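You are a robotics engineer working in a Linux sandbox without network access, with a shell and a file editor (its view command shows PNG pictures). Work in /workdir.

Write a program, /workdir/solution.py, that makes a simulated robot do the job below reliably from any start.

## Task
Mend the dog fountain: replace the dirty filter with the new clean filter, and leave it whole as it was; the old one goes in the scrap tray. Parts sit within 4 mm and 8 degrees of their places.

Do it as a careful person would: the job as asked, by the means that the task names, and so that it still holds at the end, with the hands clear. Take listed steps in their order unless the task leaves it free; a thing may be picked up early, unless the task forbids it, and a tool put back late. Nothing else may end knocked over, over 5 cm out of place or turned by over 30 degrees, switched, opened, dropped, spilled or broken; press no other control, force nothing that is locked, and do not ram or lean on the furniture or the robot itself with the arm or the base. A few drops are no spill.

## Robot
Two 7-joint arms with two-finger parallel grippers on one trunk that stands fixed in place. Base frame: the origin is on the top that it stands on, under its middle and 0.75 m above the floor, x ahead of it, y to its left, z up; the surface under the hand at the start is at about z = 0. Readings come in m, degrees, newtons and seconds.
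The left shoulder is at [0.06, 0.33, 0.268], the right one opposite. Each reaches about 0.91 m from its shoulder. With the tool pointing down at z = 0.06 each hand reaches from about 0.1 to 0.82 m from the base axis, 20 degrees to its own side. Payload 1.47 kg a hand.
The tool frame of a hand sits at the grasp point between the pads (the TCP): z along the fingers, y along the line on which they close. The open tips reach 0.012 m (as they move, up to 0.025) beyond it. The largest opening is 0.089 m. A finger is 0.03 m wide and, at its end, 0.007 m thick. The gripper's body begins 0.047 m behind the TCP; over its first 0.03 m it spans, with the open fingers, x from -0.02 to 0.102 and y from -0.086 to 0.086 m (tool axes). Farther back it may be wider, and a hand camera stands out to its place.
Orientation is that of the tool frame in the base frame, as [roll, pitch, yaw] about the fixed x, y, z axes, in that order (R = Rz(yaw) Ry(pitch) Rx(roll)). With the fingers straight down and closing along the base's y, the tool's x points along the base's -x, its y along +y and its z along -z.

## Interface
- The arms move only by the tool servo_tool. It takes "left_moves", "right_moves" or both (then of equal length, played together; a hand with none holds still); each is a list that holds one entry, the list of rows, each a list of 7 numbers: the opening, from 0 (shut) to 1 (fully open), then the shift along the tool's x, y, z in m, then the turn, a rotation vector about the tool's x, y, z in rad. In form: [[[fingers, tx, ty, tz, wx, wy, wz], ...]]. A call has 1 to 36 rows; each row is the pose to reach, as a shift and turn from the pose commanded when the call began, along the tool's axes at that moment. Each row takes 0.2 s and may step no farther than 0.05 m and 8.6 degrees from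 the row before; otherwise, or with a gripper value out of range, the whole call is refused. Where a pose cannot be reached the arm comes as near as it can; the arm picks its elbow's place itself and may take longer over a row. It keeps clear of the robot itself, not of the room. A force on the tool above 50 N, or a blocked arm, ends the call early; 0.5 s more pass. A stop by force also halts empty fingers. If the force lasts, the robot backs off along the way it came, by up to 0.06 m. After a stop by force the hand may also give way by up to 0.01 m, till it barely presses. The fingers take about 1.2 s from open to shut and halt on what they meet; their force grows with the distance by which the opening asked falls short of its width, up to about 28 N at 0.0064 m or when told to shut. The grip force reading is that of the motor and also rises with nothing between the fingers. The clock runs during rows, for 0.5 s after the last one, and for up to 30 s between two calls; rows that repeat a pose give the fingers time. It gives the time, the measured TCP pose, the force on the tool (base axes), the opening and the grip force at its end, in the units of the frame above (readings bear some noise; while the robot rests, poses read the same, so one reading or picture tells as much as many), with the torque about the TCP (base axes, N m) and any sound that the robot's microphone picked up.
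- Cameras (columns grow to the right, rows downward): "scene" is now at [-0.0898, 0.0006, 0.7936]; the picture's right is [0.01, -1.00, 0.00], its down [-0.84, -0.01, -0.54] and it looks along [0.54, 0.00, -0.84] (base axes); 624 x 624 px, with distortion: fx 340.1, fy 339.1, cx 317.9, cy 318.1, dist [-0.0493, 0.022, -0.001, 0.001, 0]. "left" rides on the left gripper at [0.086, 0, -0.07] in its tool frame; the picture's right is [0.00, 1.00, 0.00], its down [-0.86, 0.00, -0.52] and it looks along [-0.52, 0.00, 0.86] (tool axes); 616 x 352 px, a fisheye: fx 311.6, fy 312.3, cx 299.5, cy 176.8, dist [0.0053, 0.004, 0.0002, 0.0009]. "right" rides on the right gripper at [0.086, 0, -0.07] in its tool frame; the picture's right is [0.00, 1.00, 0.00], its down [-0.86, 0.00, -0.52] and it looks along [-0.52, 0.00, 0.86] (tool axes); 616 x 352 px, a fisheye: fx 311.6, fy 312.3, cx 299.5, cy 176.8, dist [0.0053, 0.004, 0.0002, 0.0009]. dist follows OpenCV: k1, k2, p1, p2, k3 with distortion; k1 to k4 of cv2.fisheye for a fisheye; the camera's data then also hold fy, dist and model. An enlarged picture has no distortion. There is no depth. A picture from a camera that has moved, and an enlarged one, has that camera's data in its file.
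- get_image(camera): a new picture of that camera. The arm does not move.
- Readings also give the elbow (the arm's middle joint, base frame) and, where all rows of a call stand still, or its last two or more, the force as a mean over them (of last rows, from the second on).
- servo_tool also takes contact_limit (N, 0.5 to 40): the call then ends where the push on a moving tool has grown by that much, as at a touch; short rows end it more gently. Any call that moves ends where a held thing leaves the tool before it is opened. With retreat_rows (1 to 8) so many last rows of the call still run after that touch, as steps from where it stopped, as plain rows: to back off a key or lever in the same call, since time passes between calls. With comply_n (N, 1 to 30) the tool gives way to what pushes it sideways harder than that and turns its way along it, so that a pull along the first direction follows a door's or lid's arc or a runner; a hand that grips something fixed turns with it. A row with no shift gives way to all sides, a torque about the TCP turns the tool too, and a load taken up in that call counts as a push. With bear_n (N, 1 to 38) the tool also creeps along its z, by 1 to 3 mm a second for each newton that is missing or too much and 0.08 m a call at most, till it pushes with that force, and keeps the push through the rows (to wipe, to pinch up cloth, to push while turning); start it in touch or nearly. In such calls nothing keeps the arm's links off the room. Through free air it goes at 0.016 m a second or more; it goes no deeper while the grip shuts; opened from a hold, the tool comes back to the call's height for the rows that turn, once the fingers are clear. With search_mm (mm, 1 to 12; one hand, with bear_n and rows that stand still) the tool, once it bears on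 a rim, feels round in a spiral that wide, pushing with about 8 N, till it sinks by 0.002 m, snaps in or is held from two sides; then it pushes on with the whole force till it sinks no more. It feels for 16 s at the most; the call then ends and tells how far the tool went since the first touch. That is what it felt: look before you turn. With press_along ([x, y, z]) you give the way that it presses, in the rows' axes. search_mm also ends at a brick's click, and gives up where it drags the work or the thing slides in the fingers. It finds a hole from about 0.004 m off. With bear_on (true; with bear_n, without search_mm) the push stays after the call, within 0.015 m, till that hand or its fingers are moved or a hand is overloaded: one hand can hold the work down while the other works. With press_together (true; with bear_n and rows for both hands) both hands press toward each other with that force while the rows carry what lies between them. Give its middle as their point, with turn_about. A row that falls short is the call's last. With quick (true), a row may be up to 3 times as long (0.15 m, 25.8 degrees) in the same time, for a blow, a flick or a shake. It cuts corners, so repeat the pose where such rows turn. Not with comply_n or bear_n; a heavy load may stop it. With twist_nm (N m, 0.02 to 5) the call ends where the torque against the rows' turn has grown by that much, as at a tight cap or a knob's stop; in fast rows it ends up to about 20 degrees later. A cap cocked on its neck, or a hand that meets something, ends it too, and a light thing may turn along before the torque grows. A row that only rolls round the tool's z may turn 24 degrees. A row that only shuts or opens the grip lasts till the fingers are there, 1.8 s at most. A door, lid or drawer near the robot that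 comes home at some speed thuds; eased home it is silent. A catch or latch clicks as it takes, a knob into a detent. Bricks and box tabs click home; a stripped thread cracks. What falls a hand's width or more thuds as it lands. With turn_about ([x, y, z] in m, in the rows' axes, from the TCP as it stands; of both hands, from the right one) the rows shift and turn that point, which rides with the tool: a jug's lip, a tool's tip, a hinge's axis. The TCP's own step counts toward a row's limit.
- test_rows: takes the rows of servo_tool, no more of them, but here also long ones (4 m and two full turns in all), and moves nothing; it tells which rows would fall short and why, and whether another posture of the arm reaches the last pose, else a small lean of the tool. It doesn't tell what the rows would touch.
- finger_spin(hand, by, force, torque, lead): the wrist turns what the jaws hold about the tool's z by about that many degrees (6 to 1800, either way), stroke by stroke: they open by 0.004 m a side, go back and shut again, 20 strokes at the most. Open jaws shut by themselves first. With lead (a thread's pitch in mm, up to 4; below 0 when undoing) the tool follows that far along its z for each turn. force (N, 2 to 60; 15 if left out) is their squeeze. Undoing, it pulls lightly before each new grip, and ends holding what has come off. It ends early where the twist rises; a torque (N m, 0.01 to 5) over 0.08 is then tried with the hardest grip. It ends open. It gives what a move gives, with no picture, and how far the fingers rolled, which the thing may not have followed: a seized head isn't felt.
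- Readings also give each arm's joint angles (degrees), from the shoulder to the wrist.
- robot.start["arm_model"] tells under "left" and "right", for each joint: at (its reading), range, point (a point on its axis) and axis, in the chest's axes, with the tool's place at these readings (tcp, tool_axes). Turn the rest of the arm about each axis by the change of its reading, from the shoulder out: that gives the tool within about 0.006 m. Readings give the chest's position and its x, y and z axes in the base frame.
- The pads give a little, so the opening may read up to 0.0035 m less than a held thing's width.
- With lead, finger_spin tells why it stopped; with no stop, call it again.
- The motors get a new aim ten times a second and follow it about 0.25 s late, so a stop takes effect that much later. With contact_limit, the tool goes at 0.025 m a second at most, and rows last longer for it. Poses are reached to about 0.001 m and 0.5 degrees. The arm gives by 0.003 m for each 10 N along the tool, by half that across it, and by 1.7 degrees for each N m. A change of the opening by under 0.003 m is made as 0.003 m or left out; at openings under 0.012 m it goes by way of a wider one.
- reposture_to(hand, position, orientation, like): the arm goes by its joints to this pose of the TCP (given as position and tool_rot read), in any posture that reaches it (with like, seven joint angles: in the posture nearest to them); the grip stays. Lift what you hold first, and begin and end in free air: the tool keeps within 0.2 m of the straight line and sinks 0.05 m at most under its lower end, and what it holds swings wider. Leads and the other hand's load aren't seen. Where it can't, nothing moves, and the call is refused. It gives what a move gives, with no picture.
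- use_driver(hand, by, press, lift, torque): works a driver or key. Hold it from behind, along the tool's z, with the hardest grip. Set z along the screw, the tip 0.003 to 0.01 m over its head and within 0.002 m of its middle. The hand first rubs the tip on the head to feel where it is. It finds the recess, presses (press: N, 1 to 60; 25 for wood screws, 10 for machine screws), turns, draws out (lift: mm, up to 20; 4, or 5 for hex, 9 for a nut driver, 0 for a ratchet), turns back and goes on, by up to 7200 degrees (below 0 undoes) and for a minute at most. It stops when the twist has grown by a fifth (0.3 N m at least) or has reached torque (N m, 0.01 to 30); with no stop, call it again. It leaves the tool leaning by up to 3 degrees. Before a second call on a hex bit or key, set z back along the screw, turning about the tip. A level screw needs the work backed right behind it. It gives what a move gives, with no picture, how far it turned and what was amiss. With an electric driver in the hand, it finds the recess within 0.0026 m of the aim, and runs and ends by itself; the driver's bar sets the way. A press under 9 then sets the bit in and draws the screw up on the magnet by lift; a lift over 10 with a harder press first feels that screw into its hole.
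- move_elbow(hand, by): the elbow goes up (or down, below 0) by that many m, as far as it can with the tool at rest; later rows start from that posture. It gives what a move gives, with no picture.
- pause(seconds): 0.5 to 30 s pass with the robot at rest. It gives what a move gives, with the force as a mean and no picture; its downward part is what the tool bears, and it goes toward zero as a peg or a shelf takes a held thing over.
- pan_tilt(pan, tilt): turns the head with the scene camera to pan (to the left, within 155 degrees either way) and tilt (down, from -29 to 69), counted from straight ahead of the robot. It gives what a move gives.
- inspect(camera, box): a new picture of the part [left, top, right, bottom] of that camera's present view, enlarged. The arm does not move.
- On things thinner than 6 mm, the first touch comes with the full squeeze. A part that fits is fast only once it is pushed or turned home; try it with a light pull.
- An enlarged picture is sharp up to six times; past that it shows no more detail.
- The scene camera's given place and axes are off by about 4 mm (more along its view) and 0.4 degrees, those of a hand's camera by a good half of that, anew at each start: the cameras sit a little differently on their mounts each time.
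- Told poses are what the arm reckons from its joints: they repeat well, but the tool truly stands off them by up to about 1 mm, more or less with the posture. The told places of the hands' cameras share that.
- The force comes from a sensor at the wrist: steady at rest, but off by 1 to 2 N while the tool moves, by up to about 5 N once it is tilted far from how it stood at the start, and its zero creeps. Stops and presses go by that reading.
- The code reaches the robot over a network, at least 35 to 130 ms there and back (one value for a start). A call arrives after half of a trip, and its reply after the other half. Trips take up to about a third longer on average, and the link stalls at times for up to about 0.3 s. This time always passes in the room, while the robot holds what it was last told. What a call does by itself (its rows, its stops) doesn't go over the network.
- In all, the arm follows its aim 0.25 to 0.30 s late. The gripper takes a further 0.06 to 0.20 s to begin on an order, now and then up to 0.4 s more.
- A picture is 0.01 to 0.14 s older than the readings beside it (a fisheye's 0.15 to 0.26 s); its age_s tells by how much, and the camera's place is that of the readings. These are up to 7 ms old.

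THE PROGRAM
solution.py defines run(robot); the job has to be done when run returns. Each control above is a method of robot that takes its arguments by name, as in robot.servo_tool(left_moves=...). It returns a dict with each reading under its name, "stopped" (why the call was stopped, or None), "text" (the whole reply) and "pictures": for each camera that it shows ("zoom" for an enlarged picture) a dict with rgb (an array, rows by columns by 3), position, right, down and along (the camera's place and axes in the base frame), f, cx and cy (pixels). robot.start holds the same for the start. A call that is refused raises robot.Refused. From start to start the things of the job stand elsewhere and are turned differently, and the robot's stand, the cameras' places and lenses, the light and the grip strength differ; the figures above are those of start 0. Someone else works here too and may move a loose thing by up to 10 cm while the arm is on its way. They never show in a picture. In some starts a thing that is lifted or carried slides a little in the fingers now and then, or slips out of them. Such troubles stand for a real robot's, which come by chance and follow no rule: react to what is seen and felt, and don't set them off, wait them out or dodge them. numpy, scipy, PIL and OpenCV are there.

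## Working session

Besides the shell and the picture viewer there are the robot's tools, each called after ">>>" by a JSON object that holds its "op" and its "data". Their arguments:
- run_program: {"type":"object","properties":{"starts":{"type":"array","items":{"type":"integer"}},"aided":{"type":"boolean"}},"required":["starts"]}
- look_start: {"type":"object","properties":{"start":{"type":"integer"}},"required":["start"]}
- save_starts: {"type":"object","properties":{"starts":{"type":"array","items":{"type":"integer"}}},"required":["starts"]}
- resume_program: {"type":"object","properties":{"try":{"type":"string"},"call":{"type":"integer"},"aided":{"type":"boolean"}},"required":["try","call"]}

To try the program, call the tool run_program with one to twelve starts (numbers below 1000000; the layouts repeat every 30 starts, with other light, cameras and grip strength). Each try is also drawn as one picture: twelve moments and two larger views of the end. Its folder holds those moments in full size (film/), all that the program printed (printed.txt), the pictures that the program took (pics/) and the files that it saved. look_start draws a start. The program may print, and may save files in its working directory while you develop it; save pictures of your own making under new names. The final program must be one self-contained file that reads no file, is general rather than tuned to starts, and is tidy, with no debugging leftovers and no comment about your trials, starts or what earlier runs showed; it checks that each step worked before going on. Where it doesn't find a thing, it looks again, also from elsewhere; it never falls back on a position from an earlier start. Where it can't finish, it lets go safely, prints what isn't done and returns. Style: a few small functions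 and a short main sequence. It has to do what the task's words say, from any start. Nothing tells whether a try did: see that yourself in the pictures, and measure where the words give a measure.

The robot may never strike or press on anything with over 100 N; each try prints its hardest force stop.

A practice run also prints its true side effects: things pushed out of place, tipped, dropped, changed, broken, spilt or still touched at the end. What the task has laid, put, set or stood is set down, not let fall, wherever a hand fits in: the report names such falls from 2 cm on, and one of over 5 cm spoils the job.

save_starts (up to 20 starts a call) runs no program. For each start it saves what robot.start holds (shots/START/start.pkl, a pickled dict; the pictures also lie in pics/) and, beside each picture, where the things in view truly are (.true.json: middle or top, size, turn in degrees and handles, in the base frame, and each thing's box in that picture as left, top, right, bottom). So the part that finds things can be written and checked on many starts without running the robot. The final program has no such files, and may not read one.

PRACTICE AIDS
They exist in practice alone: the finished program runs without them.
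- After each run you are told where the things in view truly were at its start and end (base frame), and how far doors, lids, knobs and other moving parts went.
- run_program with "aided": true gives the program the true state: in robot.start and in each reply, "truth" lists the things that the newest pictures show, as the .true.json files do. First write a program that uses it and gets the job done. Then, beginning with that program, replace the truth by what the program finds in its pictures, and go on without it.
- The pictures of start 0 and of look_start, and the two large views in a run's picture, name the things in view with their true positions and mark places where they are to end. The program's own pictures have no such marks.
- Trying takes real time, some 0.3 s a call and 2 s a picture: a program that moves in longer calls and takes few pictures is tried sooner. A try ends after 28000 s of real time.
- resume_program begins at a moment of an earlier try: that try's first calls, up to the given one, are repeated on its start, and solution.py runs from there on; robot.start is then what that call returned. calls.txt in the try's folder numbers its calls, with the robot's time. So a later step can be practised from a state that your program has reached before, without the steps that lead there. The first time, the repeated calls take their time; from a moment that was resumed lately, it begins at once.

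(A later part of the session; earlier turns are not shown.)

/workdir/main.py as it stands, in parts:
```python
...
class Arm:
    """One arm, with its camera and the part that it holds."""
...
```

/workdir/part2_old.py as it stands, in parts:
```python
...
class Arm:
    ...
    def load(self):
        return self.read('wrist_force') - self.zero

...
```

```bash
cd /workdir && sed -n 16,400p runs/016_start6/debug.txt | cut -c1-190
```

```text
[87 110s]   hold spout head #11 moved [0.  0.5 0.5] 0.7deg m 1.00 err [-0.1  0.7  0.9] tt 0
[89 117s]   hold spout head #12 moved [ 0.2 -0.1 -0.3] 0.2deg m 0.93 err [-0.8  0.6 -0.3] tt 0
[102 130s]   slide l 63.2 4 True [479.2 158.8  62.9] load [ 0.1 -0.1 -0.3] foot 32.2
[111 138s]   slide l 32.7 4 False [479.1 159.5  36.9] load [-1.8  1.3  5.5] foot 6.2
[115 142s]   sight spout head #13 [477.7 160.7   6. ] yaw 0 tilt 0.0 m 1.00 err [-0.3  0.7 -0.5] tt 0
[115 142s] MOVE left spout tube park
[123 154s]   stem #14 [335.6   0.6] axis [335.9  -0.6] [('drin', np.float64(1.0), np.float64(103.6))] [0.337, 0.0, 0.077]
[123 154s]   sight spout tube #14 [335.6   0.6 124. ] yaw 0 tilt 0.0 m 1.00 err [-1.4  0.6  0. ] tt 0
[132 173s]   ! r [335.9 -88.6 128.1] ['stopped in row 5 (right hand): the force on the tool changed by as much as was asked; the commanded pose now l']
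[137 177s]   slide r 115.0 13 False [336.  -88.6 127.9] load [-2.6 -1.6 14.3] foot None
[141 180s]   stem #15 [335.6   0.6] axis [336.    0.6] [('drin', np.float64(0.92), np.float64(103.8))] [0.337, 0.0, 0.077]
[141 180s]   sight spout tube #15 [335.6   0.6 124. ] yaw 0 tilt 0.0 m 1.00 err [-1.4  0.6  0. ] tt 0
[144 184s]   stem #16 [335.6   0.6] axis [336.4   0.8] [('drin', np.float64(0.77), np.float64(103.9))] [0.337, 0.0, 0.077]
[144 184s]   sight spout tube #16 [335.6   0.6 124. ] yaw 0 tilt 0.0 m 1.00 err [-1.4  0.6  0. ] tt 0
[146 187s]   stem #17 [335.6   0.6] axis [336.4   1. ] [('drin', np.float64(0.66), np.float64(104.0))] [0.337, 0.0, 0.077]
[146 187s]   sight spout tube #17 [335.6   0.6 124. ] yaw 0 tilt 0.0 m 1.00 err [-1.4  0.6  0. ] tt 0
[154 194s]   ! l [336.1  -0.6 162.9] ['heard: pop']
[157 197s]   ! l [335.4   0.3 165.2] ['stopped in row 2 (left hand): the force on the tool changed by as much as was asked; the commanded pose now li']
[159 200s]   ! l [335.1   0.9 167.1] ['stopped in row 1 (right hand): the force on the tool passed its limit at 50 N (the readings are from after the']
[172 211s]   slide l 189.4 32 True [335.2   1.4 190.2] load [ 0.1  0.3 -0.1] foot 156.8
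[172 211s]   spot [501.4 256.    6. ]
[193 238s]   slide l 35.4 4 False [501.2 255.2  39.2] load [-1.6  1.2  5.8] foot 5.8
[199 243s]   sight spout tube #20 [503.1 256.    6.1] yaw 0 tilt 0.0 m 0.85 err [0.1 0.  0.1] tt 0
[199 243s] MOVE right drinking dish park
[208 254s]   sight drinking dish #21 [334.7  -1.2 103.1] yaw -1 tilt 0.0 m 0.85 err [-2.3 -1.2 -0.9] tt 0
[212 259s]   sight drinking dish #22 [335.   -0.6 103.4] yaw -1 tilt 0.0 m 0.91 err [-2.  -0.6 -0.6] tt 0
[215 263s]   sight drinking dish #23 [335.   -0.6 103.6] yaw -1 tilt 0.0 m 0.76 err [-2.  -0.6 -0.4] tt 0
[217 266s]   sight drinking dish #24 [334.8  -0.5 103. ] yaw -1 tilt 0.0 m 0.74 err [-2.2 -0.5 -1. ] tt 0
[233 282s]   slide r 188.0 14 True [335.2   0.2 189.1] load [-0.2 -0.4 -1.8] foot 157.1
[233 282s]   spot [ 303.4 -199.     6. ]
[238 287s]   hold drinking dish #25 moved [-0.4  0.7  0.6] 0.9deg m 0.73 err [-2.3  0.3 -0.3] tt 0
[241 296s]   hold drinking dish #26 moved [ 0.1 -0.5 -0.4] 0.2deg m 0.73 err [-2.4  0.3 -0.8] tt 0
[253 308s]   slide r 33.8 4 False [ 304.7 -198.4   37.1] load [-0.7 -1.3  5. ] foot 5.3
[257 312s]   sight drinking dish #27 [ 304.  -199.     5.1] yaw 0 tilt 0.0 m 0.85 err [-2.   0.  -0.9] tt 0
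[257 312s] MOVE right hair strainer park
[264 320s]   sight hair strainer #28 [334.2  -0.1  81.2] yaw 1 tilt 0.0 m 0.67 err [-2.8 -1.1 -0.8] tt 0
[269 326s]   sight hair strainer #29 [335.    0.3  80.8] yaw 1 tilt 0.0 m 0.59 err [-2.  -0.7 -1.2] tt 0
[271 329s]   sight hair strainer #30 [335.1   0.4  81.1] yaw 1 tilt 0.0 m 0.52 err [-1.9 -0.6 -0.9] tt 0
[274 332s]   sight hair strainer #31 [334.5   0.7  81. ] yaw 1 tilt 0.0 m 0.50 err [-2.5 -0.3 -1. ] tt 0
[289 348s]   slide r 191.5 14 True [343.    0.7 191.5] load [ 0.   0.1 -0.6] foot 156.0
[289 348s]   spot [ 511.4 -159.     6. ]
[293 353s]   hold hair strainer #32 moved [ 0.6 -0.4  0.2] 1.3deg m 0.66 err [-0.8 -0.1 -1.5] tt 0
[296 362s]   hold hair strainer #33 moved [-0.4  0.2  0.1] 0.9deg m 0.64 err [-2.5 -0.2 -1.2] tt 1
[309 375s]   slide r 37.3 4 False [ 519.  -158.7   40.6] load [-1.2 -1.4  5.6] foot 5.3
[314 379s]   sight hair strainer #34 [ 511.4 -159.4    4.5] yaw 1 tilt 0.0 m 0.68 err [-2.6 -0.4 -1.5] tt 0
[314 379s] MOVE right dirty filter scrap
[319 386s]   sight dirty filter #35 [335.6   0.2  53. ] yaw -29 tilt 0.0 m 0.82 err [-1.4 -0.8 -3. ] tt 0
[324 393s]   sight dirty filter #36 [335.1   0.1  54.4] yaw -29 tilt 0.0 m 0.72 err [-1.9 -0.9 -1.6] tt 0
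[327 397s]   sight dirty filter #37 [335.   -0.3  54.1] yaw -29 tilt 0.0 m 0.63 err [-2.  -1.3 -1.9] tt 0
[329 399s]   sight dirty filter #38 [335.2   0.4  55.1] yaw -29 tilt 0.0 m 0.61 err [-1.8 -0.6 -0.9] tt 0
[345 418s]   slide r 198.0 14 True [342.2   0.9 198.8] load [-0.2  0.1 -0.7] foot 156.8
[350 423s]   sight scrap tray #39 [ 434.  -360.1    6.2] yaw 0 tilt 0.0 m 0.67 err [-2.  -0.1 -0.3] tt 0
[353 426s]   hold dirty filter #40 moved [-0.4 -0.7  0.5] 0.5deg m 0.51 err [-1.2 -0.1 -0.3] tt 0
[356 436s]   hold dirty filter #41 moved [-0.4  0.1 -1. ] 1.1deg m 0.46 err [-1.4  1.1 -1. ] tt 0
[367 446s]   slide r 48.6 4 False [ 441.2 -360.1   51.4] load [-0.6 -0.3  4.2] foot 8.8
[372 451s]   sight dirty filter #42 [ 434.3 -360.3    9.3] yaw -29 tilt 0.0 m 0.60 err [-1.7  0.7 -0.7] tt 0
[377 456s]   sight scrap tray #43 [ 434.2 -360.2    7.5] yaw 0 tilt 0.0 m 1.00 err [-1.8 -0.2  1. ] tt 0
[377 456s] MOVE left clean filter fit
[381 460s]   sight clean filter #44 [374.7 255.5   6.6] yaw -28 tilt 0.0 m 0.96 err [ 1.7 -0.5  0.6] tt 0
[385 468s]   sight clean filter #45 [374.3 256.3   6.4] yaw -28 tilt 0.0 m 0.87 err [1.3 0.3 0.4] tt 0
[388 472s]   sight clean filter #46 NONE [379.4 238.4   6.4] yaw 26 tilt 0.0 m 0.15 
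[388 472s] TROUBLE the clean filter has moved
[399 483s]   sight clean filter #47 [327.1 208.5   7.1] yaw -28 tilt 0.0 m 0.98 err [ 1.1 -0.5  1.1] tt 0
[402 491s]   sight clean filter #48 [327.3 209.9   6. ] yaw -28 tilt 0.0 m 0.89 err [1.3 0.9 0. ] tt 0
[405 495s]   sight clean filter #49 [327.  209.7   6.2] yaw -28 tilt 0.0 m 0.82 err [1.  0.7 0.2] tt 0
[408 499s]   sight clean filter #50 [327.  210.    6.3] yaw -27 tilt 0.0 m 0.84 err [1.  1.  0.3] tt 0
[423 516s]   slide l 158.3 14 True [334.1 210.7 158.6] load [ 0.2  0.1 -0.5] foot 116.6
[428 522s]   hold clean filter #51 moved [-0.7  1.8  0. ] 0.3deg m 0.79 err [0.2 0.9 0.3] tt 0
[428 522s]   stem #51 [335.6   0.6] axis [336.4   1.1] [('drin', np.float64(0.2), np.float64(109.5)), ('bowl', np.float64(0.49), np.float64(6.2))] [0.337, 0.001, 0.077]
[431 526s]   hold clean filter #52 moved [ 0.5 -0.7  0.4] 0.3deg m 0.77 err [0.8 0.5 0.2] tt 0
[439 533s]   slide l 185.6 7 False [342.4  -1.  190.1] load [-1.7  0.5  7.6] foot 148.5
[451 542s]   slide l 197.6 14 True [342.3  -0.3 198.6] load [-0.3 -0.2  0. ] foot 157.0
[452 542s]   hold clean filter #53 moved [-0.3  0.1 -0.2] 0.2deg m 0.75 err [1.1 0.7 0.7] tt 0
[462 551s]   slide l 185.8 7 True [344.5   0.3 185.2] load [ 0.  -0.2 -0.3] foot 143.4
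[474 564s]   slide l 104.3 6 True [344.6  -0.3 103.8] load [ 0.1 -0.1  0.2] foot 62.0
[482 571s]   slide l 93.8 6 False [344.7  -0.2  98.1] load [-0.6  1.7  6.2] foot 56.3
[487 575s]   sight clean filter #54 [338.3   1.9  55.9] yaw -29 tilt 0.0 m 0.74 err [ 1.3  0.9 -0.1] tt 0
[487 575s] MOVE right hair strainer fit
[493 584s]   sight hair strainer #55 [ 511.1 -160.4    6. ] yaw 1 tilt 0.0 m 0.83 err [-2.9 -1.4  0. ] tt 0
[497 593s]   sight hair strainer #56 [ 511.3 -159.3    4.7] yaw 1 tilt 0.0 m 0.71 err [-2.7 -0.3 -1.3] tt 0
[499 596s]   sight hair strainer #57 [ 511.4 -159.3    4.7] yaw 1 tilt 0.0 m 0.67 err [-2.6 -0.3 -1.3] tt 0
[502 600s]   sight hair strainer #58 [ 511.2 -159.4    5. ] yaw 1 tilt 0.0 m 0.63 err [-2.8 -0.4 -1. ] tt 0
[517 618s]   slide r 150.0 14 True [ 518.3 -158.9  150.4] load [-0.1 -0.1 -0.5] foot 115.4
[522 623s]   hold hair strainer #59 moved [-0.1 -0.3 -0.3] 0.6deg m 0.59 err [-1.5  0.2 -0.9] tt 0
[522 623s]   stem #59 [334.5   0.7] axis [336.4   1.1] [('drin', np.float64(0.34), np.float64(107.6)), ('bowl', np.float64(0.52), np.float64(2.8))] [0.337, 0.001, 0.077]
[525 628s]   hold hair strainer #60 moved [0.1 0.3 0.2] 0.5deg m 0.64 err [-1.1 -0.2 -0.7] tt 0
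[535 636s]   slide r 179.2 7 True [340.5   0.3 178.2] load [ 0.4  0.1 -0.1] foot 143.0
[548 649s]   slide r 123.7 6 True [340.7   0.3 123. ] load [ 0.3  0.1 -0.1] foot 87.8
[557 656s]   slide r 113.2 6 False [340.9   0.4 116.5] load [-0.6 -1.7  6. ] foot 81.3
[562 660s]   sight hair strainer #61 [334.   -0.1  81. ] yaw 1 tilt 0.0 m 0.65 err [-2.  -0.1 -1. ] tt 0
[562 660s] MOVE right drinking dish fit
[569 668s]   sight drinking dish #62 [ 303.8 -199.4    5.4] yaw 0 tilt 0.0 m 1.00 err [-2.2 -0.4 -0.6] tt 0
[574 678s]   sight drinking dish #63 [ 304.  -199.2    5.4] yaw 0 tilt 0.0 m 0.90 err [-2.  -0.2 -0.6] tt 0
[577 682s]   sight drinking dish #64 [ 304.  -199.     5.5] yaw 0 tilt 0.0 m 0.79 err [-2.   0.  -0.5] tt 0
[579 685s]   sight drinking dish #65 [ 303.9 -198.7    5.6] yaw 0 tilt 0.0 m 0.75 err [-2.1  0.3 -0.4] tt 0
[592 701s]   slide r 146.8 14 True [ 304.8 -198.6  147.9] load [-0.2  0.  -1.6] foot 116.7
[597 707s]   hold drinking dish #66 moved [ 0.2 -0.3  0.1] 0.2deg m 0.72 err [-2.  -0.5 -0.2] tt 0
[597 707s]   stem #66 [334.8  -0.5] axis [336.4   1.1] [('drin', np.float64(0.17), np.float64(108.5)), ('bowl', np.float64(0.24), np.float64(0.4))] [0.337, 0.001, 0.077]
[600 711s]   hold drinking dish #67 moved [-0.4  0.2 -0. ] 0.1deg m 0.71 err [-1.5  0.2  0. ] tt 0
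[608 718s]   slide r 175.1 7 True [335.6   0.2 174.6] load [0.6 1.3 0.4] foot 143.5
[621 730s]   slide r 141.6 6 True [335.3   0.2 140.8] load [ 0.4  0.8 -0.1] foot 109.7
[630 737s]   slide r 131.1 6 False [335.6   0.8 134.8] load [-1.6 -1.5  7.3] foot 103.7
[636 742s]   sight drinking dish #68 [334.2  -0.3 103.5] yaw 0 tilt 0.0 m 0.84 err [-1.8 -0.3 -0.5] tt 0
[636 742s] MOVE left spout tube fit
[643 751s]   sight spout tube #69 [503.7 255.7   3.7] yaw 0 tilt 0.0 m 1.00 err [ 0.7 -0.3 -2.3] tt 0
[648 762s]   sight spout tube #70 [503.2 256.    6.2] yaw 0 tilt 0.0 m 1.00 err [0.2 0.  0.2] tt 0
[651 765s]   sight spout tube #71 [503.5 256.4   6.2] yaw 0 tilt 0.0 m 0.85 err [0.5 0.4 0.2] tt 0
[654 769s]   sight spout tube #72 [503.6 256.9   5.9] yaw 0 tilt 0.0 m 0.81 err [ 0.6  0.9 -0.1] tt 0
[670 787s]   slide l 148.7 14 True [503.7 256.5 149.4] load [ 0.1 -0.2 -0.1] foot 116.6
[675 794s]   stem #73 [335.6   0.6] axis [336.1   0.6] [('drin', np.float64(0.83), np.float64(103.7))] [0.337, 0.001, 0.077]
[687 805s]   slide l 176.8 7 True [336.6   0.5 176.3] load [1.2 0.1 0.1] foot 143.5
[701 816s]   slide l 163.3 24 True [336.5   0.8 162.3] load [ 0.2 -0.2 -0.2] foot 129.5
[718 830s]   ! l [337.1   0.8 157.1] ['heard: snap']
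[720 832s]   slide l 152.8 24 False [337.1   0.8 157. ] load [-2.4  1.7 25.7] foot 124.2
[764 869s]   slide l 184.3 38 False [336.5  -0.4 188.6] load [-1.6  2.9 38. ] foot None
[774 878s]   stem #75 [335.6   0.6] axis [336.    0.4] [('drin', np.float64(1.0), np.float64(103.7))] [0.337, 0.001, 0.077]
[774 878s]   sight spout tube #75 [335.6   0.6 124. ] yaw 0 tilt 0.0 m 1.00 err [-1.4 -0.4  0. ] tt 0
[774 878s] MOVE left spout head fit
[778 883s]   sight spout head #76 [479.4 160.9   8.1] yaw 0 tilt 0.0 m 1.00 err [1.4 0.9 1.6] tt 0
[782 892s]   sight spout head #77 [477.7 160.9   6.3] yaw -0 tilt 0.0 m 1.00 err [-0.3  0.9 -0.2] tt 0
[785 896s]   sight spout head #78 [478.1 161.2   6.1] yaw -0 tilt 0.0 m 0.98 err [ 0.1  1.2 -0.4] tt 0
[788 900s]   sight spout head #79 [478.1 161.    6.5] yaw 0 tilt 0.0 m 0.90 err [ 0.1  1.  -0. ] tt 0
[803 918s]   slide l 147.2 14 True [477.7 160.9 148.1] load [0.3 0.1 0.1] foot 117.4
[808 924s]   hold spout head #80 moved [-0.2  0.4 -0.8] 1.2deg m 0.95 err [-0.4  0.4 -0.3] tt 1
[808 924s]   stem #80 [335.6   0.6] axis [336.4   0.8] [('drin', np.float64(0.81), np.float64(103.5))] [0.337, 0.001, 0.077]
[811 927s]   hold spout head #81 moved [-0.   0.2  0.3] 0.2deg m 0.97 err [-0.3  0.8  0. ] tt 1
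[821 936s]   slide l 205.7 7 True [335.9  -0.8 204.9] load [-0.1 -0.3  0.2] foot 173.7
[845 955s]   slide l 192.2 24 False [336.2  -0.4 194.5] load [-2.2  2.6 24. ] foot 163.3
[870 976s]   slide l 217.7 14 True [336.1  -0.6 218.8] load [-0.4 -0.3  0.2] foot 187.6
[871 976s]   hold spout head #82 moved [ 0.7 -0.2  0.6] 4.9deg m 0.98 err [-0.4  0.7  0.6] tt 5
[880 984s]   slide l 205.0 7 True [340.1  -0.  204.4] load [0.1 0.  0.1] foot 173.9
[901 1001s]   slide l 191.5 24 True [340.5   0.  190.6] load [-0.2 -0.6 11.8] foot 160.1
[911 1009s]   slide l 181.0 24 False [341.2   0.  188.8] load [-1.6  2.9 25.3] foot 158.3
[948 1042s]   ! l [330.1   0.6 201.8] ['heard: snap', 'stopped in row 1 (left hand): the force on the tool passed its limit at 50 N (the readings are from after the ']
[973 1062s]   slide l 197.8 38 False [330.    0.7 201.5] load [-2.2  1.9 39.1] foot None
[984 1072s]   sight spout head #83 [336.3   0.7 154.9] yaw -0 tilt 0.0 m 1.00 err [-0.7  0.7  0.4] tt 1
```

View /workdir/runs/016_start6/film.png

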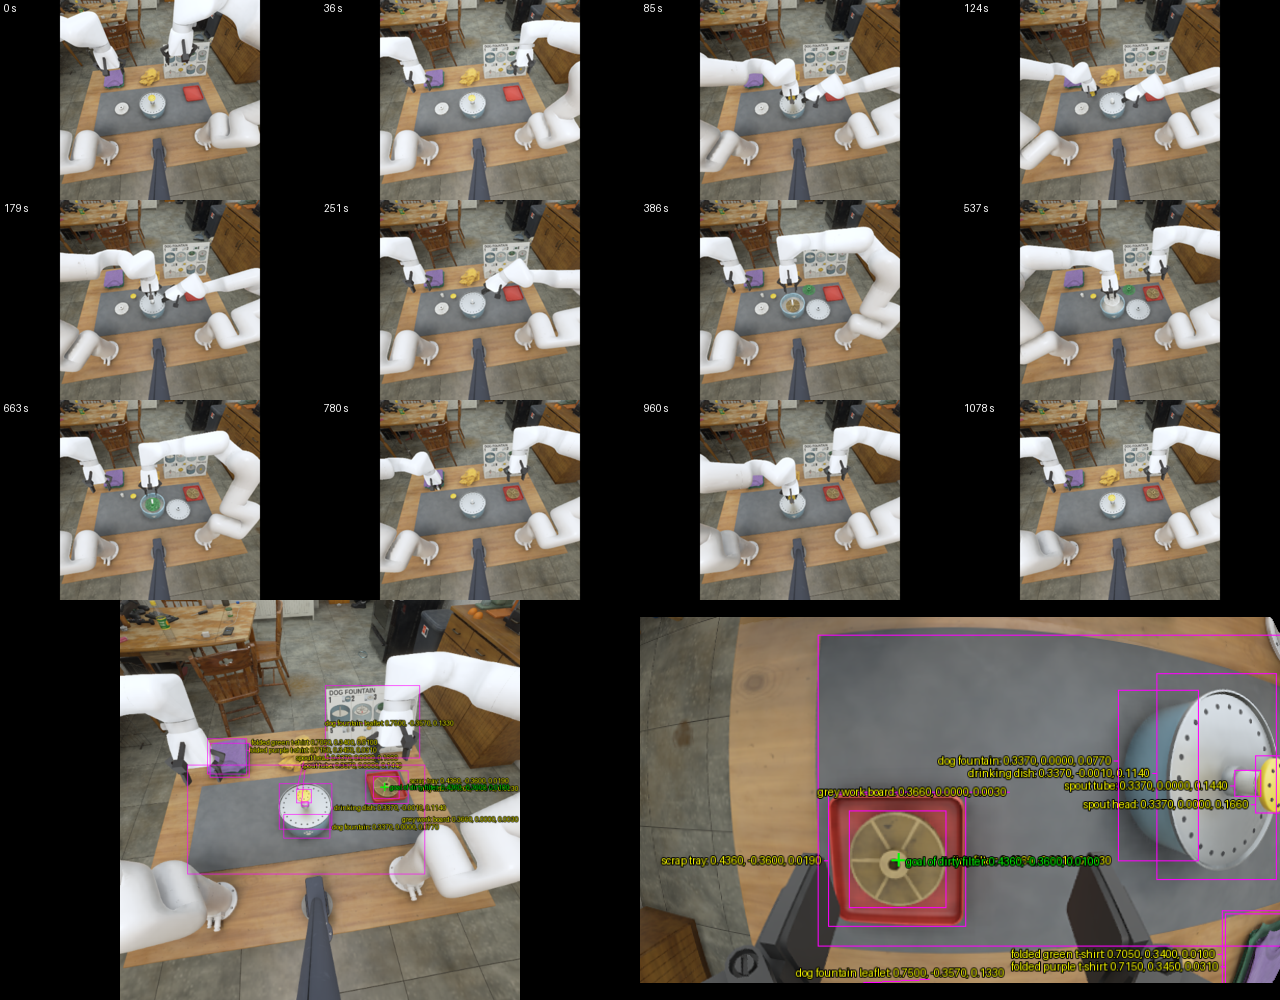

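```bash
cd /workdir && awk '$1>=146 && $1<=163' runs/016_start6/trace.txt | cut -c1-330; echo; awk '$1>=196 && $1<=208' runs/016_start6/trace.txt | cut -c1-130; echo; awk '$1>=811 && $1<=848' runs/016_start6/trace.txt | cut -c1-130; echo;  awk '$1>=918 && $1<=952' runs/016_start6/trace.txt | cut -c1-130
python - <<'E'
import pickle
L=pickle.load(open('runs/016_start6/log.pkl','rb'))
prev=None
for i,e in enumerate(L):
    r=[(n[:6],e['truth'][n]['centre'],e['truth'][n]['yaw']) for n in ('drinking dish','dog fountain') if n in e['truth']]
    if r!=prev and len(r)==2: print(i,e['tag'],r); prev=r
E
```

```text
147 188.4 l [335.5  -0.2 157.4] [180.0, 0.1, -180.0] F [0.7, -2.4, 0.6] w 0.0241  
148 189.2 l [335.5  -0.1 157.4] [180.0, 0.1, -180.0] F [0.7, -2.2, 0.6] w 0.0241  
149 190.0 l [335.5  -0.2 157.4] [180.0, 0.1, -180.0] F [1.6, -1.6, -2.1] w 0.0241  
150 190.8 l [335.5  -0.1 157.4] [180.0, 0.2, -180.0] F [2.4, -2.3, -5.4] w 0.0241  
151 191.5 l [335.5  -0.2 157.4] [179.9, 0.2, -180.0] F [2.9, -1.7, -7.0] w 0.0241  
152 192.3 l [335.5  -0.2 157.4] [179.9, 0.1, -180.0] F [0.6, -0.4, -10.0] w 0.0241  
153 193.1 l [335.5  -0.2 157.4] [179.9, 0.1, -180.0] F [0.4, 0.2, -14.3] w 0.0241  
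154 193.9 l [336.1  -0.6 162.9] [179.8, 0.0, -180.0] F [-2.2, 5.8, -2.3] w 0.0241  ['heard: pop']
155 194.7 l [336.1  -0.5 165.2] [-180.0, 0.1, 179.9] F [-2.1, 2.7, -0.9] w 0.0241  
156 196.3 l [335.4   0.4 164.9] [-179.9, 0.2, 180.0] F [2.1, -1.6, 0.9] w 0.0241  
157 197.3 l [335.4   0.3 165.2] [-180.0, 0.2, 180.0] F [1.4, -1.8, -0.6] w 0.0241 G ['stopped in row 2 (left hand): the force on the tool changed by as much as was asked; the commanded pose now li']
158 198.2 l [335.    1.1 166.1] [-180.0, 0.1, 180.0] F [1.3, -1.1, 1.2] w 0.0241  
159 199.9 l [335.1   0.9 167.1] [179.9, 0.1, 180.0] F [0.2, 0.3, 0.4] w 0.0241  ['stopped in row 1 (right hand): the force on the tool passed its limit at 50 N (the readings are from after the']
160 200.7 l [334.9   1.  168.3] [179.9, 0.1, 180.0] F [0.6, 0.4, 0.3] w 0.0241  
161 201.5 l [335.    0.6 169.2] [179.9, 0.1, 180.0] F [0.6, 0.4, 0.3] w 0.0241  
162 202.3 l [335.    0.8 170.3] [179.9, 0.1, 180.0] F [0.6, 0.2, 0.3] w 0.0241  
163 203.7 l [335.2   1.4 181.4] [179.9, 0.1, 180.0] F [0.7, 0.4, -0.1] w 0.0241 G 

196 240.8 l [501.1 255.2  39.2] [179.9, 0.1, -180.0] F [0.7, 0.4, 0.3] w 0.0439  
197 242.2 l [500.5 255.7  89.5] [179.9, 0.1, -180.0] F [0.6, 0.2, 0.3] w 0.0439  
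198 243.0 l [501.5 255.7  89.1] [179.9, 0.1, -180.0] F [0.4, 0.5, 0.1] w 0.0439 G 
200 245.2 l [500.6 255.7 230.4] [180.0, 0.2, -180.0] F [0.8, 0.4, 0.0] w 0.0888  
201 245.9 l [502.  255.5 229.1] [179.9, 0.2, -180.0] F [0.6, 0.4, 0.2] w 0.0888 G 
202 247.9 l [376.9 300.8 271. ] [-179.8, -25.1, -180.0] F [1.9, 1.2, -1.1] w 0.0888  
203 248.7 l [375.9 300.9 269.9] [179.6, -25.1, -179.7] F [1.7, 1.0, -0.8] w 0.0888 G 
204 250.5 r [336.4 -88.8 230.8] [135.0, 0.3, -180.0] F [-0.1, -0.3, -0.4] w 0.0  
205 251.3 r [336.4 -88.7 229.6] [134.8, -0.2, -180.0] F [0.0, -0.3, -0.3] w 0.0 G 
206 253.7 r [334.1   1.  269.6] [-179.6, -24.9, 179.9] F [-0.2, -0.3, -0.3] w 0.0  
207 254.5 r [333.5  -0.6 269.6] [179.7, -25.3, -179.9] F [0.2, -0.5, -0.2] w 0.0 G 

812 929.0 l [336.6  -0.3 213.1] [178.8, -0.6, -179.8] F [1.0, 0.5, 0.4] w 0.0502 G 
813 929.7 l [336.3  -1.2 212.9] [179.3, -0.7, 179.7] F [1.1, 0.7, 0.3] w 0.0502 G 
814 930.5 l [336.2  -1.  211.6] [179.2, -0.7, 179.7] F [1.0, 0.5, 0.3] w 0.0502  
815 931.3 l [336.2  -1.1 210.7] [179.2, -0.7, 179.7] F [1.0, 0.7, 0.3] w 0.0502  
816 932.1 l [335.9  -1.  209.4] [179.2, -0.7, 179.7] F [1.2, 0.6, 0.6] w 0.0502  
817 932.9 l [336.   -0.9 208.5] [179.2, -0.7, 179.7] F [1.0, 0.3, 0.6] w 0.0502  
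818 933.7 l [336.   -0.9 208.5] [179.2, -0.7, 179.7] F [1.1, 0.4, 0.5] w 0.0502  
819 934.5 l [336.1  -1.  207.2] [179.2, -0.7, 179.7] F [1.2, 0.4, 0.7] w 0.0502  
820 935.3 l [336.1  -0.7 206.1] [179.2, -0.7, 179.7] F [1.1, 0.3, 0.5] w 0.0502  
821 936.1 l [335.9  -0.8 204.9] [179.2, -0.7, 179.7] F [1.0, 0.4, 0.5] w 0.0502  
822 936.9 l [335.8  -0.7 204. ] [179.2, -0.7, 179.7] F [1.0, 0.5, 0.7] w 0.0502  
823 937.7 l [336.1  -0.8 202.7] [179.2, -0.7, 179.7] F [0.9, 0.2, 0.8] w 0.0502  
824 938.5 l [336.   -0.7 201.5] [179.2, -0.7, 179.7] F [1.2, 0.6, 0.6] w 0.0502  
825 939.3 l [335.8  -0.5 200.2] [179.2, -0.7, 179.7] F [1.0, 0.5, 0.2] w 0.0502  
826 940.3 l [335.9  -0.6 199.4] [179.2, -0.7, 179.7] F [0.9, 0.5, 0.5] w 0.0502  
827 941.0 l [335.9  -0.7 199.5] [179.2, -0.7, 179.7] F [1.0, 0.6, 0.5] w 0.0502  
828 941.9 l [335.8  -0.6 198.3] [179.2, -0.7, 179.7] F [1.0, 0.6, 0.4] w 0.0502  
829 942.6 l [335.9  -0.5 197.2] [179.2, -0.7, 179.7] F [1.0, 0.3, 0.5] w 0.0502  
830 943.4 l [335.9  -0.4 196. ] [179.2, -0.7, 179.7] F [1.1, 0.4, 0.6] w 0.0502  
831 944.2 l [336.   -0.7 195.2] [179.3, -0.6, 179.7] F [1.1, 0.5, 1.3] w 0.0502  
832 945.0 l [336.1  -0.8 195.1] [179.3, -0.6, 179.7] F [1.1, 0.6, 2.9] w 0.0502  
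833 945.8 l [336.   -0.8 195.1] [179.3, -0.5, 179.8] F [2.0, 1.2, 5.0] w 0.0502  
834 946.6 l [336.2  -0.9 195. ] [179.2, -0.6, 179.8] F [-0.1, 2.3, 7.3] w 0.0502  
835 947.4 l [336.2  -0.9 195. ] [179.2, -0.5, 179.8] F [0.8, 2.7, 8.6] w 0.0502  
836 948.2 l [336.1  -0.9 195. ] [179.2, -0.4, 179.8] F [-0.1, 3.4, 10.7] w 0.0502  
837 949.0 l [336.1  -0.8 195. ] [179.3, -0.3, 179.8] F [-0.2, 2.7, 12.2] w 0.0502  
838 949.8 l [336.1  -0.8 194.9] [179.3, -0.3, 179.8] F [-0.7, 3.5, 14.0] w 0.0502  
839 950.6 l [336.2  -0.8 194.9] [179.3, -0.3, 179.8] F [-1.4, 4.3, 16.0] w 0.0502  
840 951.4 l [336.1  -0.6 194.9] [179.5, -0.1, 179.8] F [-0.4, 2.7, 16.3] w 0.0502  
841 952.2 l [336.1  -0.6 194.8] [179.5, -0.1, 179.8] F [-0.9, 3.2, 18.2] w 0.0502  
842 953.0 l [336.1  -0.6 194.8] [179.6, 0.0, 179.9] F [0.4, 3.3, 19.4] w 0.0502  
843 953.8 l [336.1  -0.4 194.7] [179.7, 0.1, 179.8] F [0.3, 2.2, 20.2] w 0.0502  
844 954.6 l [336.2  -0.4 194.5] [179.7, 0.1, 179.8] F [-0.3, 2.6, 22.2] w 0.0502  
845 955.4 l [336.2  -0.4 194.5] [179.7, 0.1, 179.8] F [-1.1, 3.3, 24.3] w 0.0502  
846 956.2 l [336.2  -0.3 194.4] [179.7, 0.1, 179.8] F [0.0, 2.6, 22.3] w 0.0502  
847 957.0 l [335.5   0.7 190.6] [179.9, 0.0, 179.7] F [3.2, -1.5, 12.1] w 0.0502  
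848 957.8 l [335.5   0.7 190.6] [179.9, 0.0, 179.7] F [3.6, -2.5, 10.6] w 0.0502  

918 1014.8 l [340.4   0.5 188.2] [178.4, -5.5, -179.8] F [1.2, 0.5, 0.1] w 0.07  
919 1016.2 l [340.2   0.7 238.4] [178.4, -5.5, -179.8] F [1.1, 0.4, 0.0] w 0.07  
920 1018.0 l [340.2   0.6 238.3] [178.4, -5.5, -179.8] F [1.1, 0.3, -0.1] w 0.0  
921 1020.2 l [335.6   0.2 212.7] [-179.9, -0.1, -179.8] F [0.8, 0.3, 0.5] w 0.0 G 
922 1021.0 l [335.6   0.2 211.6] [-179.9, -0.1, -179.8] F [0.9, 0.2, 0.3] w 0.0  
923 1021.8 l [335.7   0.3 210.5] [-179.9, -0.1, -179.8] F [0.9, 0.0, 0.1] w 0.0  
924 1022.6 l [335.5   0.3 209.4] [-179.9, -0.1, -179.8] F [0.9, 0.1, 0.1] w 0.0  
925 1023.6 l [335.5   0.2 208.4] [-179.9, -0.1, -179.8] F [0.6, 0.2, 0.3] w 0.0  
926 1024.3 l [335.6   0.1 208.4] [-179.9, -0.1, -179.8] F [0.9, 0.3, 0.4] w 0.0  
927 1025.2 l [335.7   0.  208.2] [-179.9, -0.1, -179.8] F [0.9, 0.1, 2.2] w 0.0  
928 1025.9 l [335.7  -0.1 208.2] [-179.9, -0.1, -179.8] F [0.0, 1.2, 5.0] w 0.0  
929 1026.8 l [335.8   0.  208.2] [-179.8, -0.1, -179.8] F [-0.4, 0.3, 6.3] w 0.0  
930 1027.5 l [335.8   0.  208.2] [-179.8, -0.2, -179.8] F [-1.0, 0.8, 8.2] w 0.0  
931 1028.3 l [335.8  -0.2 208.2] [-179.9, -0.2, -179.8] F [-1.8, 3.7, 11.0] w 0.0  
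932 1029.1 l [335.7  -0.1 208.2] [-179.7, -0.1, -179.8] F [-0.4, 1.6, 11.6] w 0.0  
933 1029.9 l [335.7  -0.2 208.1] [-179.7, -0.1, -179.8] F [-0.7, 2.4, 13.0] w 0.0  
934 1030.7 l [335.7  -0.1 208.1] [-179.6, -0.1, -179.8] F [-1.2, 1.1, 14.7] w 0.0  
935 1031.5 l [335.7  -0.1 208.1] [-179.5, -0.1, -179.8] F [-1.8, 1.7, 16.4] w 0.0  
936 1032.3 l [334.5  -0.2 207.8] [-179.5, -0.1, -179.9] F [-2.1, 1.5, 17.0] w 0.0  
937 1033.1 l [333.9  -0.5 207.1] [-179.5, -0.2, -179.9] F [-3.7, 2.6, 19.4] w 0.0  
938 1033.9 l [332.5  -0.2 206.5] [-179.5, -0.3, -179.9] F [-5.0, 2.3, 19.0] w 0.0  
939 1034.7 l [331.2  -0.1 205.6] [-179.4, -0.1, -179.9] F [-4.6, 1.7, 18.7] w 0.0  
940 1035.5 l [331.1  -0.1 205.5] [-179.3, 0.0, -179.9] F [-4.0, 2.3, 21.2] w 0.0  
941 1036.3 l [331.   -0.1 205.5] [-179.3, 0.2, -179.9] F [-2.8, 2.6, 22.2] w 0.0  
942 1037.1 l [330.9  -0.2 205.4] [-179.3, 0.3, -179.9] F [-3.3, 3.2, 24.3] w 0.0  
943 1037.8 l [330.7   0.1 205.3] [-179.1, 0.5, -179.9] F [-1.5, 1.3, 23.1] w 0.0  
944 1038.6 l [330.7   0.2 205.3] [-179.0, 0.5, -179.9] F [-1.5, 1.4, 25.2] w 0.0  
945 1039.4 l [330.4   0.2 205.4] [-179.0, 0.7, -179.8] F [-0.3, 1.7, 26.3] w 0.0  
946 1040.2 l [330.4   0.2 205.3] [-178.9, 0.7, -179.8] F [-0.8, 2.3, 28.2] w 0.0  
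947 1041.0 l [330.4   0.2 205.3] [-178.9, 0.7, -179.8] F [-1.3, 2.8, 29.8] w 0.0  
948 1042.0 l [330.1   0.6 201.8] [-179.1, 0.6, -179.9] F [0.1, 0.8, 1.5] w 0.0  ['heard: snap', 'stopped in row 1 (left hand): the
949 1042.8 l [330.2   0.3 201.8] [-179.0, 0.6, -179.8] F [0.2, 0.6, 2.7] w 0.0  
950 1043.6 l [330.2   0.2 201.8] [-179.0, 0.6, -179.8] F [-0.3, 1.4, 5.0] w 0.0  
951 1044.4 l [330.2   0.2 201.8] [-179.0, 0.6, -179.8] F [-0.8, 2.2, 7.1] w 0.0  
952 1045.2 l [330.3   0.2 201.7] [-179.0, 0.6, -179.8] F [-1.7, 3.1, 9.0] w 0.0  
0 4 [('drinki', [0.336, 0.0, 0.114], -90.0), ('dog fo', [0.336, 0.0, 0.077], -90.0)]
11 87 [('drinki', [0.337, 0.0, 0.114], -90.0), ('dog fo', [0.336, 0.0, 0.077], -90.0)]
13 115 [('drinki', [0.337, 0.0, 0.114], -90.0), ('dog fo', [0.337, 0.0, 0.077], -90.0)]
18 177 [('drinki', [0.337, 0.0, 0.114], -121.0), ('dog fo', [0.337, 0.001, 0.077], -90.0)]
25 238 [('drinki', [0.306, -0.198, 0.209], -120.0), ('dog fo', [0.337, 0.001, 0.077], -90.0)]
26 241 [('drinki', [0.306, -0.2, 0.056], -121.0), ('dog fo', [0.337, 0.001, 0.077], -90.0)]
27 257 [('drinki', [0.306, -0.199, 0.016], -120.0), ('dog fo', [0.337, 0.001, 0.077], -90.0)]
66 597 [('drinki', [0.339, 0.001, 0.209], -121.0), ('dog fo', [0.337, 0.001, 0.077], -90.0)]
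67 600 [('drinki', [0.336, 0.0, 0.17], -121.0), ('dog fo', [0.337, 0.001, 0.077], -90.0)]
68 636 [('drinki', [0.336, 0.0, 0.114], -120.0), ('dog fo', [0.337, 0.001, 0.077], -90.0)]
75 774 [('drinki', [0.337, 0.0, 0.114], -120.0), ('dog fo', [0.337, 0.001, 0.077], -90.0)]
83 984 [('drinki', [0.337, -0.001, 0.114], -120.0), ('dog fo', [0.337, 0.0, 0.077], -90.0)]
```

```bash
cd /workdir && ls runs/016_start6 runs/016_start6/film; python - <<'E'
import pickle,glob
for f in sorted(glob.glob('runs/012*/log.pkl')):
    L=pickle.load(open(f,'rb'))
    e=[e for e in L if e['tag']=='above drinking dish'][0]
    print(f, [(e['truth'][n]['centre'],e['truth'][n]['yaw']) for n in ('drinking dish','dog fountain') if n in e['truth']])
E
cat main.py > solution.py; cat >> solution.py <<'E'

np.set_printoptions(linewidth=200, suppress=True, precision=1)
def run(robot):
    L = Arm(robot, 'left'); L.opening = 0.0
    f = open('debug.txt', 'w')
    def show(r):
        T = {t['name']: t for t in robot.get_image(camera='left')['truth']}
        print(r['time'], 'L', np.array(r['left_position'])*1000, r['left_wrist_force'], 'R', np.array(r['right_position'])*1000, r['right_wrist_force'], r['right_width'], r['stopped'], [(T[n]['centre'], T[n]['yaw'], T[n]['tilt']) for n in ('drinking dish','dog fountain') if n in T], file=f, flush=True)
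    show(robot.start)
    for k in range(14):
        r = robot.servo_tool(left_moves=[[[0.0, 0, 0, -0.001, 0, 0, 0]]]); show(r)
E
```

```text
runs/016_start6:
calls.txt
debug.txt
film
film.png
log.pkl
pics
printed.txt
solution.py
trace.txt

runs/016_start6/film:
00_0s.png
01_36s.png
02_85s.png
03_124s.png
04_179s.png
05_251s.png
06_386s.png
07_537s.png
08_663s.png
09_780s.png
10_960s.png
11_1078s.png
runs/012_start1/log.pkl [([0.336, 0.0, 0.114], -89.0), ([0.337, 0.0, 0.077], -90.0)]
runs/012_start10/log.pkl [([0.337, 0.101, 0.114], -90.0), ([0.336, 0.1, 0.077], -90.0)]
runs/012_start11/log.pkl [([0.336, 0.002, 0.114], -89.0), ([0.335, 0.002, 0.077], -89.0)]
runs/012_start14/log.pkl [([0.337, -0.05, 0.114], -90.0), ([0.336, -0.05, 0.077], -90.0)]
runs/012_start18/log.pkl [([0.337, 0.102, 0.114], -90.0), ([0.336, 0.101, 0.077], -90.0)]
runs/012_start2/log.pkl [([0.337, 0.051, 0.114], -90.0), ([0.336, 0.05, 0.077], -90.0)]
runs/012_start3/log.pkl [([0.337, 0.0, 0.114], -90.0), ([0.336, 0.0, 0.077], -90.0)]
runs/012_start5/log.pkl [([0.337, 0.0, 0.114], -90.0), ([0.336, 0.0, 0.077], -90.0)]
runs/012_start6/log.pkl [([0.335, 0.002, 0.114], -88.0), ([0.335, 0.002, 0.077], -88.0)]
runs/012_start7/log.pkl [([0.337, 0.0, 0.114], -90.0), ([0.336, 0.0, 0.077], -90.0)]
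runs/012_start8/log.pkl [([0.337, 0.0, 0.114], -90.0), ([0.337, 0.0, 0.077], -90.0)]
runs/012_start9/log.pkl [([0.337, 0.051, 0.114], -90.0), ([0.336, 0.05, 0.077], -90.0)]
```

>>> {"op": "resume_program", "data": {"try": "runs/016_start6", "call": 153, "aided": true}}

```text
start 6: the program ran to its end; ended at 205 s after 29 calls; force stops 0; side effects: fountain spout is still touched; fountain dish is still touched; picture: runs/017_start6/film.png
truly, at the start (base frame, m): clean filter middle [0.373, 0.256, 0.019], turned -88.0 degrees; drinking dish middle [0.336, 0.0, 0.114], turned -90.0 degrees; spout tube middle [0.336, 0.0, 0.144], turned -90.0 degrees; spout head middle [0.336, 0.0, 0.166], turned -90.0 degrees; fountain scrap top [0.436, -0.36, 0.01], turned -90.0 degrees; dog fountain middle [0.336, 0.0, 0.077], turned -90.0 degrees; grey work board middle [0.366, 0.0, 0.003], turned -90.0 degrees
truly, at the end (base frame, m): clean filter middle [0.373, 0.256, 0.019], turned -88.0 degrees; drinking dish middle [0.338, 0.0, 0.114], turned -90.0 degrees; spout tube middle [0.338, -0.001, 0.164], turned -90.0 degrees; spout head middle [0.479, 0.16, 0.018], turned -90.0 degrees; dog fountain middle [0.337, 0.0, 0.077], turned -90.0 degrees; grey work board middle [0.366, 0.0, 0.003], turned -90.0 degrees; scrap tray middle [0.436, -0.36, 0.019], turned -90.0 degrees; yellow t-shirt middle [0.692, -0.009, 0.032], its own corners (two of the hem, then the upper outer ends) [[0.771, -0.005, 0.001], [0.699, -0.013, 0.001], [0.643, 0.089, 0.001], [0.747, -0.086, 0.001]], the middle of its top edge [0.608, 0.013, 0.005], 21% lying open
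```

```bash
cd /workdir && cat runs/017_start6/debug.txt | cut -c1-260
```

```text
193.1 L [335.7  -0.1 157.5] [0.4, 0.2, -14.3] R [336.5 -88.5 127.9] [-2.0, -1.0, 13.9] 0.0 None [([0.337, 0.0, 0.114], -90.0, 0), ([0.337, 0.0, 0.077], -90.0, 0)]
194.0 L [336.   -0.6 163. ] [-2.5, 5.7, -2.5] R [336.5 -88.5 127.9] [-1.9, -0.7, 13.7] 0.0 None [([0.337, 0.001, 0.114], -90.0, 0), ([0.337, 0.0, 0.077], -90.0, 0)]
194.8 L [336.1  -0.5 164.7] [-1.8, 4.6, -1.7] R [336.6 -88.5 127.9] [-1.9, -1.1, 13.9] 0.0 None [([0.337, 0.0, 0.114], -90.0, 0), ([0.337, 0.0, 0.077], -90.0, 0)]
195.7 L [336.3  -0.3 166.3] [-2.0, 4.4, -1.1] R [336.6 -88.5 127.9] [-1.7, -0.9, 13.5] 0.0 None [([0.337, 0.0, 0.114], -90.0, 0), ([0.337, 0.0, 0.077], -90.0, 0)]
196.5 L [336.3  -0.4 166.7] [-2.0, 4.3, -1.5] R [336.6 -88.5 127.9] [-1.8, -1.1, 13.6] 0.0 None [([0.337, 0.0, 0.114], -90.0, 0), ([0.337, 0.0, 0.077], -90.0, 0)]
197.5 L [336.3  -0.4 167.7] [-1.9, 4.3, -1.5] R [336.6 -88.6 127.9] [-1.6, -1.0, 13.6] 0.0 None [([0.337, 0.0, 0.114], -90.0, 0), ([0.337, 0.0, 0.077], -90.0, 0)]
198.3 L [336.1  -0.7 169.3] [-2.2, 4.3, -2.0] R [336.7 -88.6 127.9] [-1.7, -1.0, 13.5] 0.0 None [([0.337, 0.0, 0.114], -90.0, 0), ([0.337, 0.0, 0.077], -90.0, 0)]
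199.2 L [336.1  -0.7 169.7] [-2.3, 4.4, -2.1] R [336.7 -88.6 127.9] [-1.7, -1.0, 13.6] 0.0 None [([0.337, 0.0, 0.114], -90.0, 0), ([0.337, 0.0, 0.077], -90.0, 0)]
200.1 L [336.1  -0.7 171.3] [-2.5, 4.5, -2.1] R [336.7 -88.6 127.9] [-1.8, -1.4, 13.7] 0.0 None [([0.337, 0.0, 0.114], -90.0, 0), ([0.337, 0.0, 0.077], -90.0, 0)]
201.0 L [336.1  -0.7 171.7] [-2.7, 4.3, -1.8] R [336.8 -88.6 127.9] [-1.6, -1.2, 13.5] 0.0 None [([0.337, 0.0, 0.114], -90.0, 0), ([0.337, 0.0, 0.077], -90.0, 0)]
201.8 L [336.2  -0.8 173.2] [-2.2, 4.1, -2.1] R [336.8 -88.6 127.9] [-1.6, -1.2, 13.6] 0.0 None [([0.337, 0.0, 0.114], -90.0, 0), ([0.337, 0.0, 0.077], -90.0, 0)]
202.7 L [336.4  -0.7 173.9] [-2.5, 4.4, -1.7] R [336.8 -88.7 127.9] [-1.4, -1.4, 13.3] 0.0 None [([0.337, 0.0, 0.114], -90.0, 0), ([0.337, 0.0, 0.077], -90.0, 0)]
203.5 L [336.4  -0.8 174.8] [-1.6, 4.2, -1.9] R [336.8 -88.7 127.9] [-1.6, -1.0, 13.5] 0.0 None [([0.338, 0.0, 0.114], -90.0, 0), ([0.337, 0.0, 0.077], -90.0, 0)]
204.3 L [336.1  -0.8 175.9] [-1.9, 4.6, -1.8] R [336.8 -88.7 127.9] [-1.6, -1.5, 13.5] 0.0 None [([0.338, 0.0, 0.114], -90.0, 0), ([0.337, 0.0, 0.077], -90.0, 0)]
205.2 L [336.5  -0.7 177.1] [-1.4, 4.6, -1.8] R [336.9 -88.7 127.9] [-1.6, -1.7, 13.6] 0.0 None [([0.338, 0.0, 0.114], -90.0, 0), ([0.337, 0.0, 0.077], -90.0, 0)]
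```

```bash
cd /workdir && cat main.py > solution.py; cat >> solution.py <<'E'

np.set_printoptions(linewidth=200, suppress=True, precision=1)
def run(robot):
    f = open('debug.txt', 'w')
    def show(r):
        T = {t['name']: t for t in robot.get_image(camera='left')['truth']}
        print(r['time'], 'L', np.array(r['left_position'])*1000, r['left_wrist_force'], 'R', np.array(r['right_position'])*1000, r['right_wrist_force'], r['right_width'], r['stopped'], [(T[n]['centre'], T[n]['yaw'], T[n]['tilt']) for n in ('drinking dish','dog fountain') if n in T], file=f, flush=True)
    print(robot.start['text'], file=f)
    show(robot.start)
    robot.get_image(camera='scene'); robot.get_image(camera='right')
    for k in range(4):
        r = robot.servo_tool(left_moves=[[[0.0, 0, 0, -0.001, 0, 0, 0]]]); show(r)
E
```

```text
(no output)
```

>>> {"op": "resume_program", "data": {"try": "runs/016_start6", "call": 159, "aided": true}}

```text
start 6: the program ran to its end; ended at 203 s after 11 calls; force stops 1, the hardest at 50 N; side effects: fountain spout is still touched; fountain dish is still touched; picture: runs/018_start6/film.png
truly, at the start (base frame, m): clean filter middle [0.373, 0.256, 0.019], turned -88.0 degrees; drinking dish middle [0.336, 0.0, 0.114], turned -90.0 degrees; spout tube middle [0.336, 0.0, 0.144], turned -90.0 degrees; spout head middle [0.336, 0.0, 0.166], turned -90.0 degrees; fountain scrap top [0.436, -0.36, 0.01], turned -90.0 degrees; dog fountain middle [0.336, 0.0, 0.077], turned -90.0 degrees; grey work board middle [0.366, 0.0, 0.003], turned -90.0 degrees
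truly, at the end (base frame, m): clean filter middle [0.373, 0.256, 0.019], turned -88.0 degrees; drinking dish middle [0.337, 0.001, 0.114], turned -121.0 degrees; spout tube middle [0.337, 0.001, 0.158], turned -93.0 degrees; spout head middle [0.478, 0.16, 0.018], turned -90.0 degrees; dog fountain middle [0.337, 0.001, 0.077], turned -90.0 degrees; grey work board middle [0.366, 0.0, 0.003], turned -90.0 degrees; scrap tray middle [0.436, -0.36, 0.019], turned -90.0 degrees; yellow t-shirt middle [0.692, -0.009, 0.032], its own corners (two of the hem, then the upper outer ends) [[0.771, -0.005, 0.001], [0.699, -0.013, 0.001], [0.643, 0.089, 0.001], [0.747, -0.086, 0.001]], the middle of its top edge [0.608, 0.013, 0.005], 21% lying open
```

```bash
cd /workdir && cat runs/018_start6/debug.txt | cut -c1-420; ls runs/018_start6/pics
```

```text
time: 199.9
left_position: [0.3351, 0.001, 0.1672]
left_tool_rot: [179.9, 0.1, 180.0]
left_wrist_force: [0.2, 0.3, 0.4]
left_ft_torque: [-0.03, 0.02, 0.01]
left_width: 0.0241
left_gripper_force: 27.5
left_joint angles: [123.4, -10.8, -71.4, 131.0, -13.0, 53.2, -119.8]
left_elbow: [0.1231, 0.3349, 0.559]
right_position: [0.3366, -0.0882, 0.1285]
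right_tool_rot: [134.8, 0.3, -179.9]
right_wrist_force: [-1.1, 0.3, 2.0]
right_ft_torque: [0.09, -0.05, 0.0]
right_width: 0.0
right_gripper_force: 0.1
right_joint angles: [93.2, -53.2, -86.0, 164.8, -31.7, 15.6, -143.5]
right_elbow: [0.1249, -0.559, 0.4471]
left joints allow a turn about the tool's z of: [90.0, -300.0]
chest position: [0.0, -0.0, 0.268]
chest axes: [[1.0, 0.0, 0.0], [0.0, 1.0, 0.0], [0.0, 0.0, 1.0]]
head pan, tilt: [-8.3, 58.4]
stops so far: 1, the hardest at 50 N
stopped in row 1 (right hand): the force on the tool passed its limit at 50 N (the readings are from after the stop); the commanded pose is now the measured one
199.9 L [335.1   1.  167.2] [0.2, 0.3, 0.4] R [336.6 -88.2 128.5] [-1.1, 0.3, 2.0] 0.0 stopped in row 1 (right hand): the force on the tool passed its limit at 50 N (the readings are from after the stop); the commanded pose is now the measured one [([0.337, 0.001, 0.114], -121.0, 0), ([0.337, 0.001, 0.077], -90.0, 0)]
200.8 L [334.9   1.1 168.1] [0.4, 0.1, 0.1] R [336.6 -88.2 128.3] [0.4, 1.6, 2.4] 0.0 None [([0.337, 0.001, 0.114], -121.0, 0), ([0.337, 0.001, 0.077], -90.0, 0)]
201.7 L [335.1   0.8 169.2] [0.6, 0.2, 0.3] R [336.6 -88.3 128.3] [0.5, 1.6, 2.4] 0.0 None [([0.337, 0.001, 0.114], -121.0, 0), ([0.337, 0.001, 0.077], -90.0, 0)]
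202.5 L [335.1   0.9 170.3] [0.6, 0.4, 0.1] R [336.6 -88.3 128.3] [0.4, 1.4, 2.4] 0.0 None [([0.337, 0.001, 0.114], -121.0, 0), ([0.337, 0.001, 0.077], -90.0, 0)]
203.4 L [335.    0.7 171.3] [0.7, 0.3, 0.3] R [336.6 -88.3 128.3] [0.4, 1.4, 2.5] 0.0 None [([0.337, 0.001, 0.114], -121.0, 0), ([0.337, 0.001, 0.077], -90.0, 0)]
190_left.json
190_left.png
191_scene.json
191_scene.png
192_right.json
192_right.png
194_left.json
194_left.png
196_left.json
196_left.png
198_left.json
198_left.png
200_left.json
200_left.png
```

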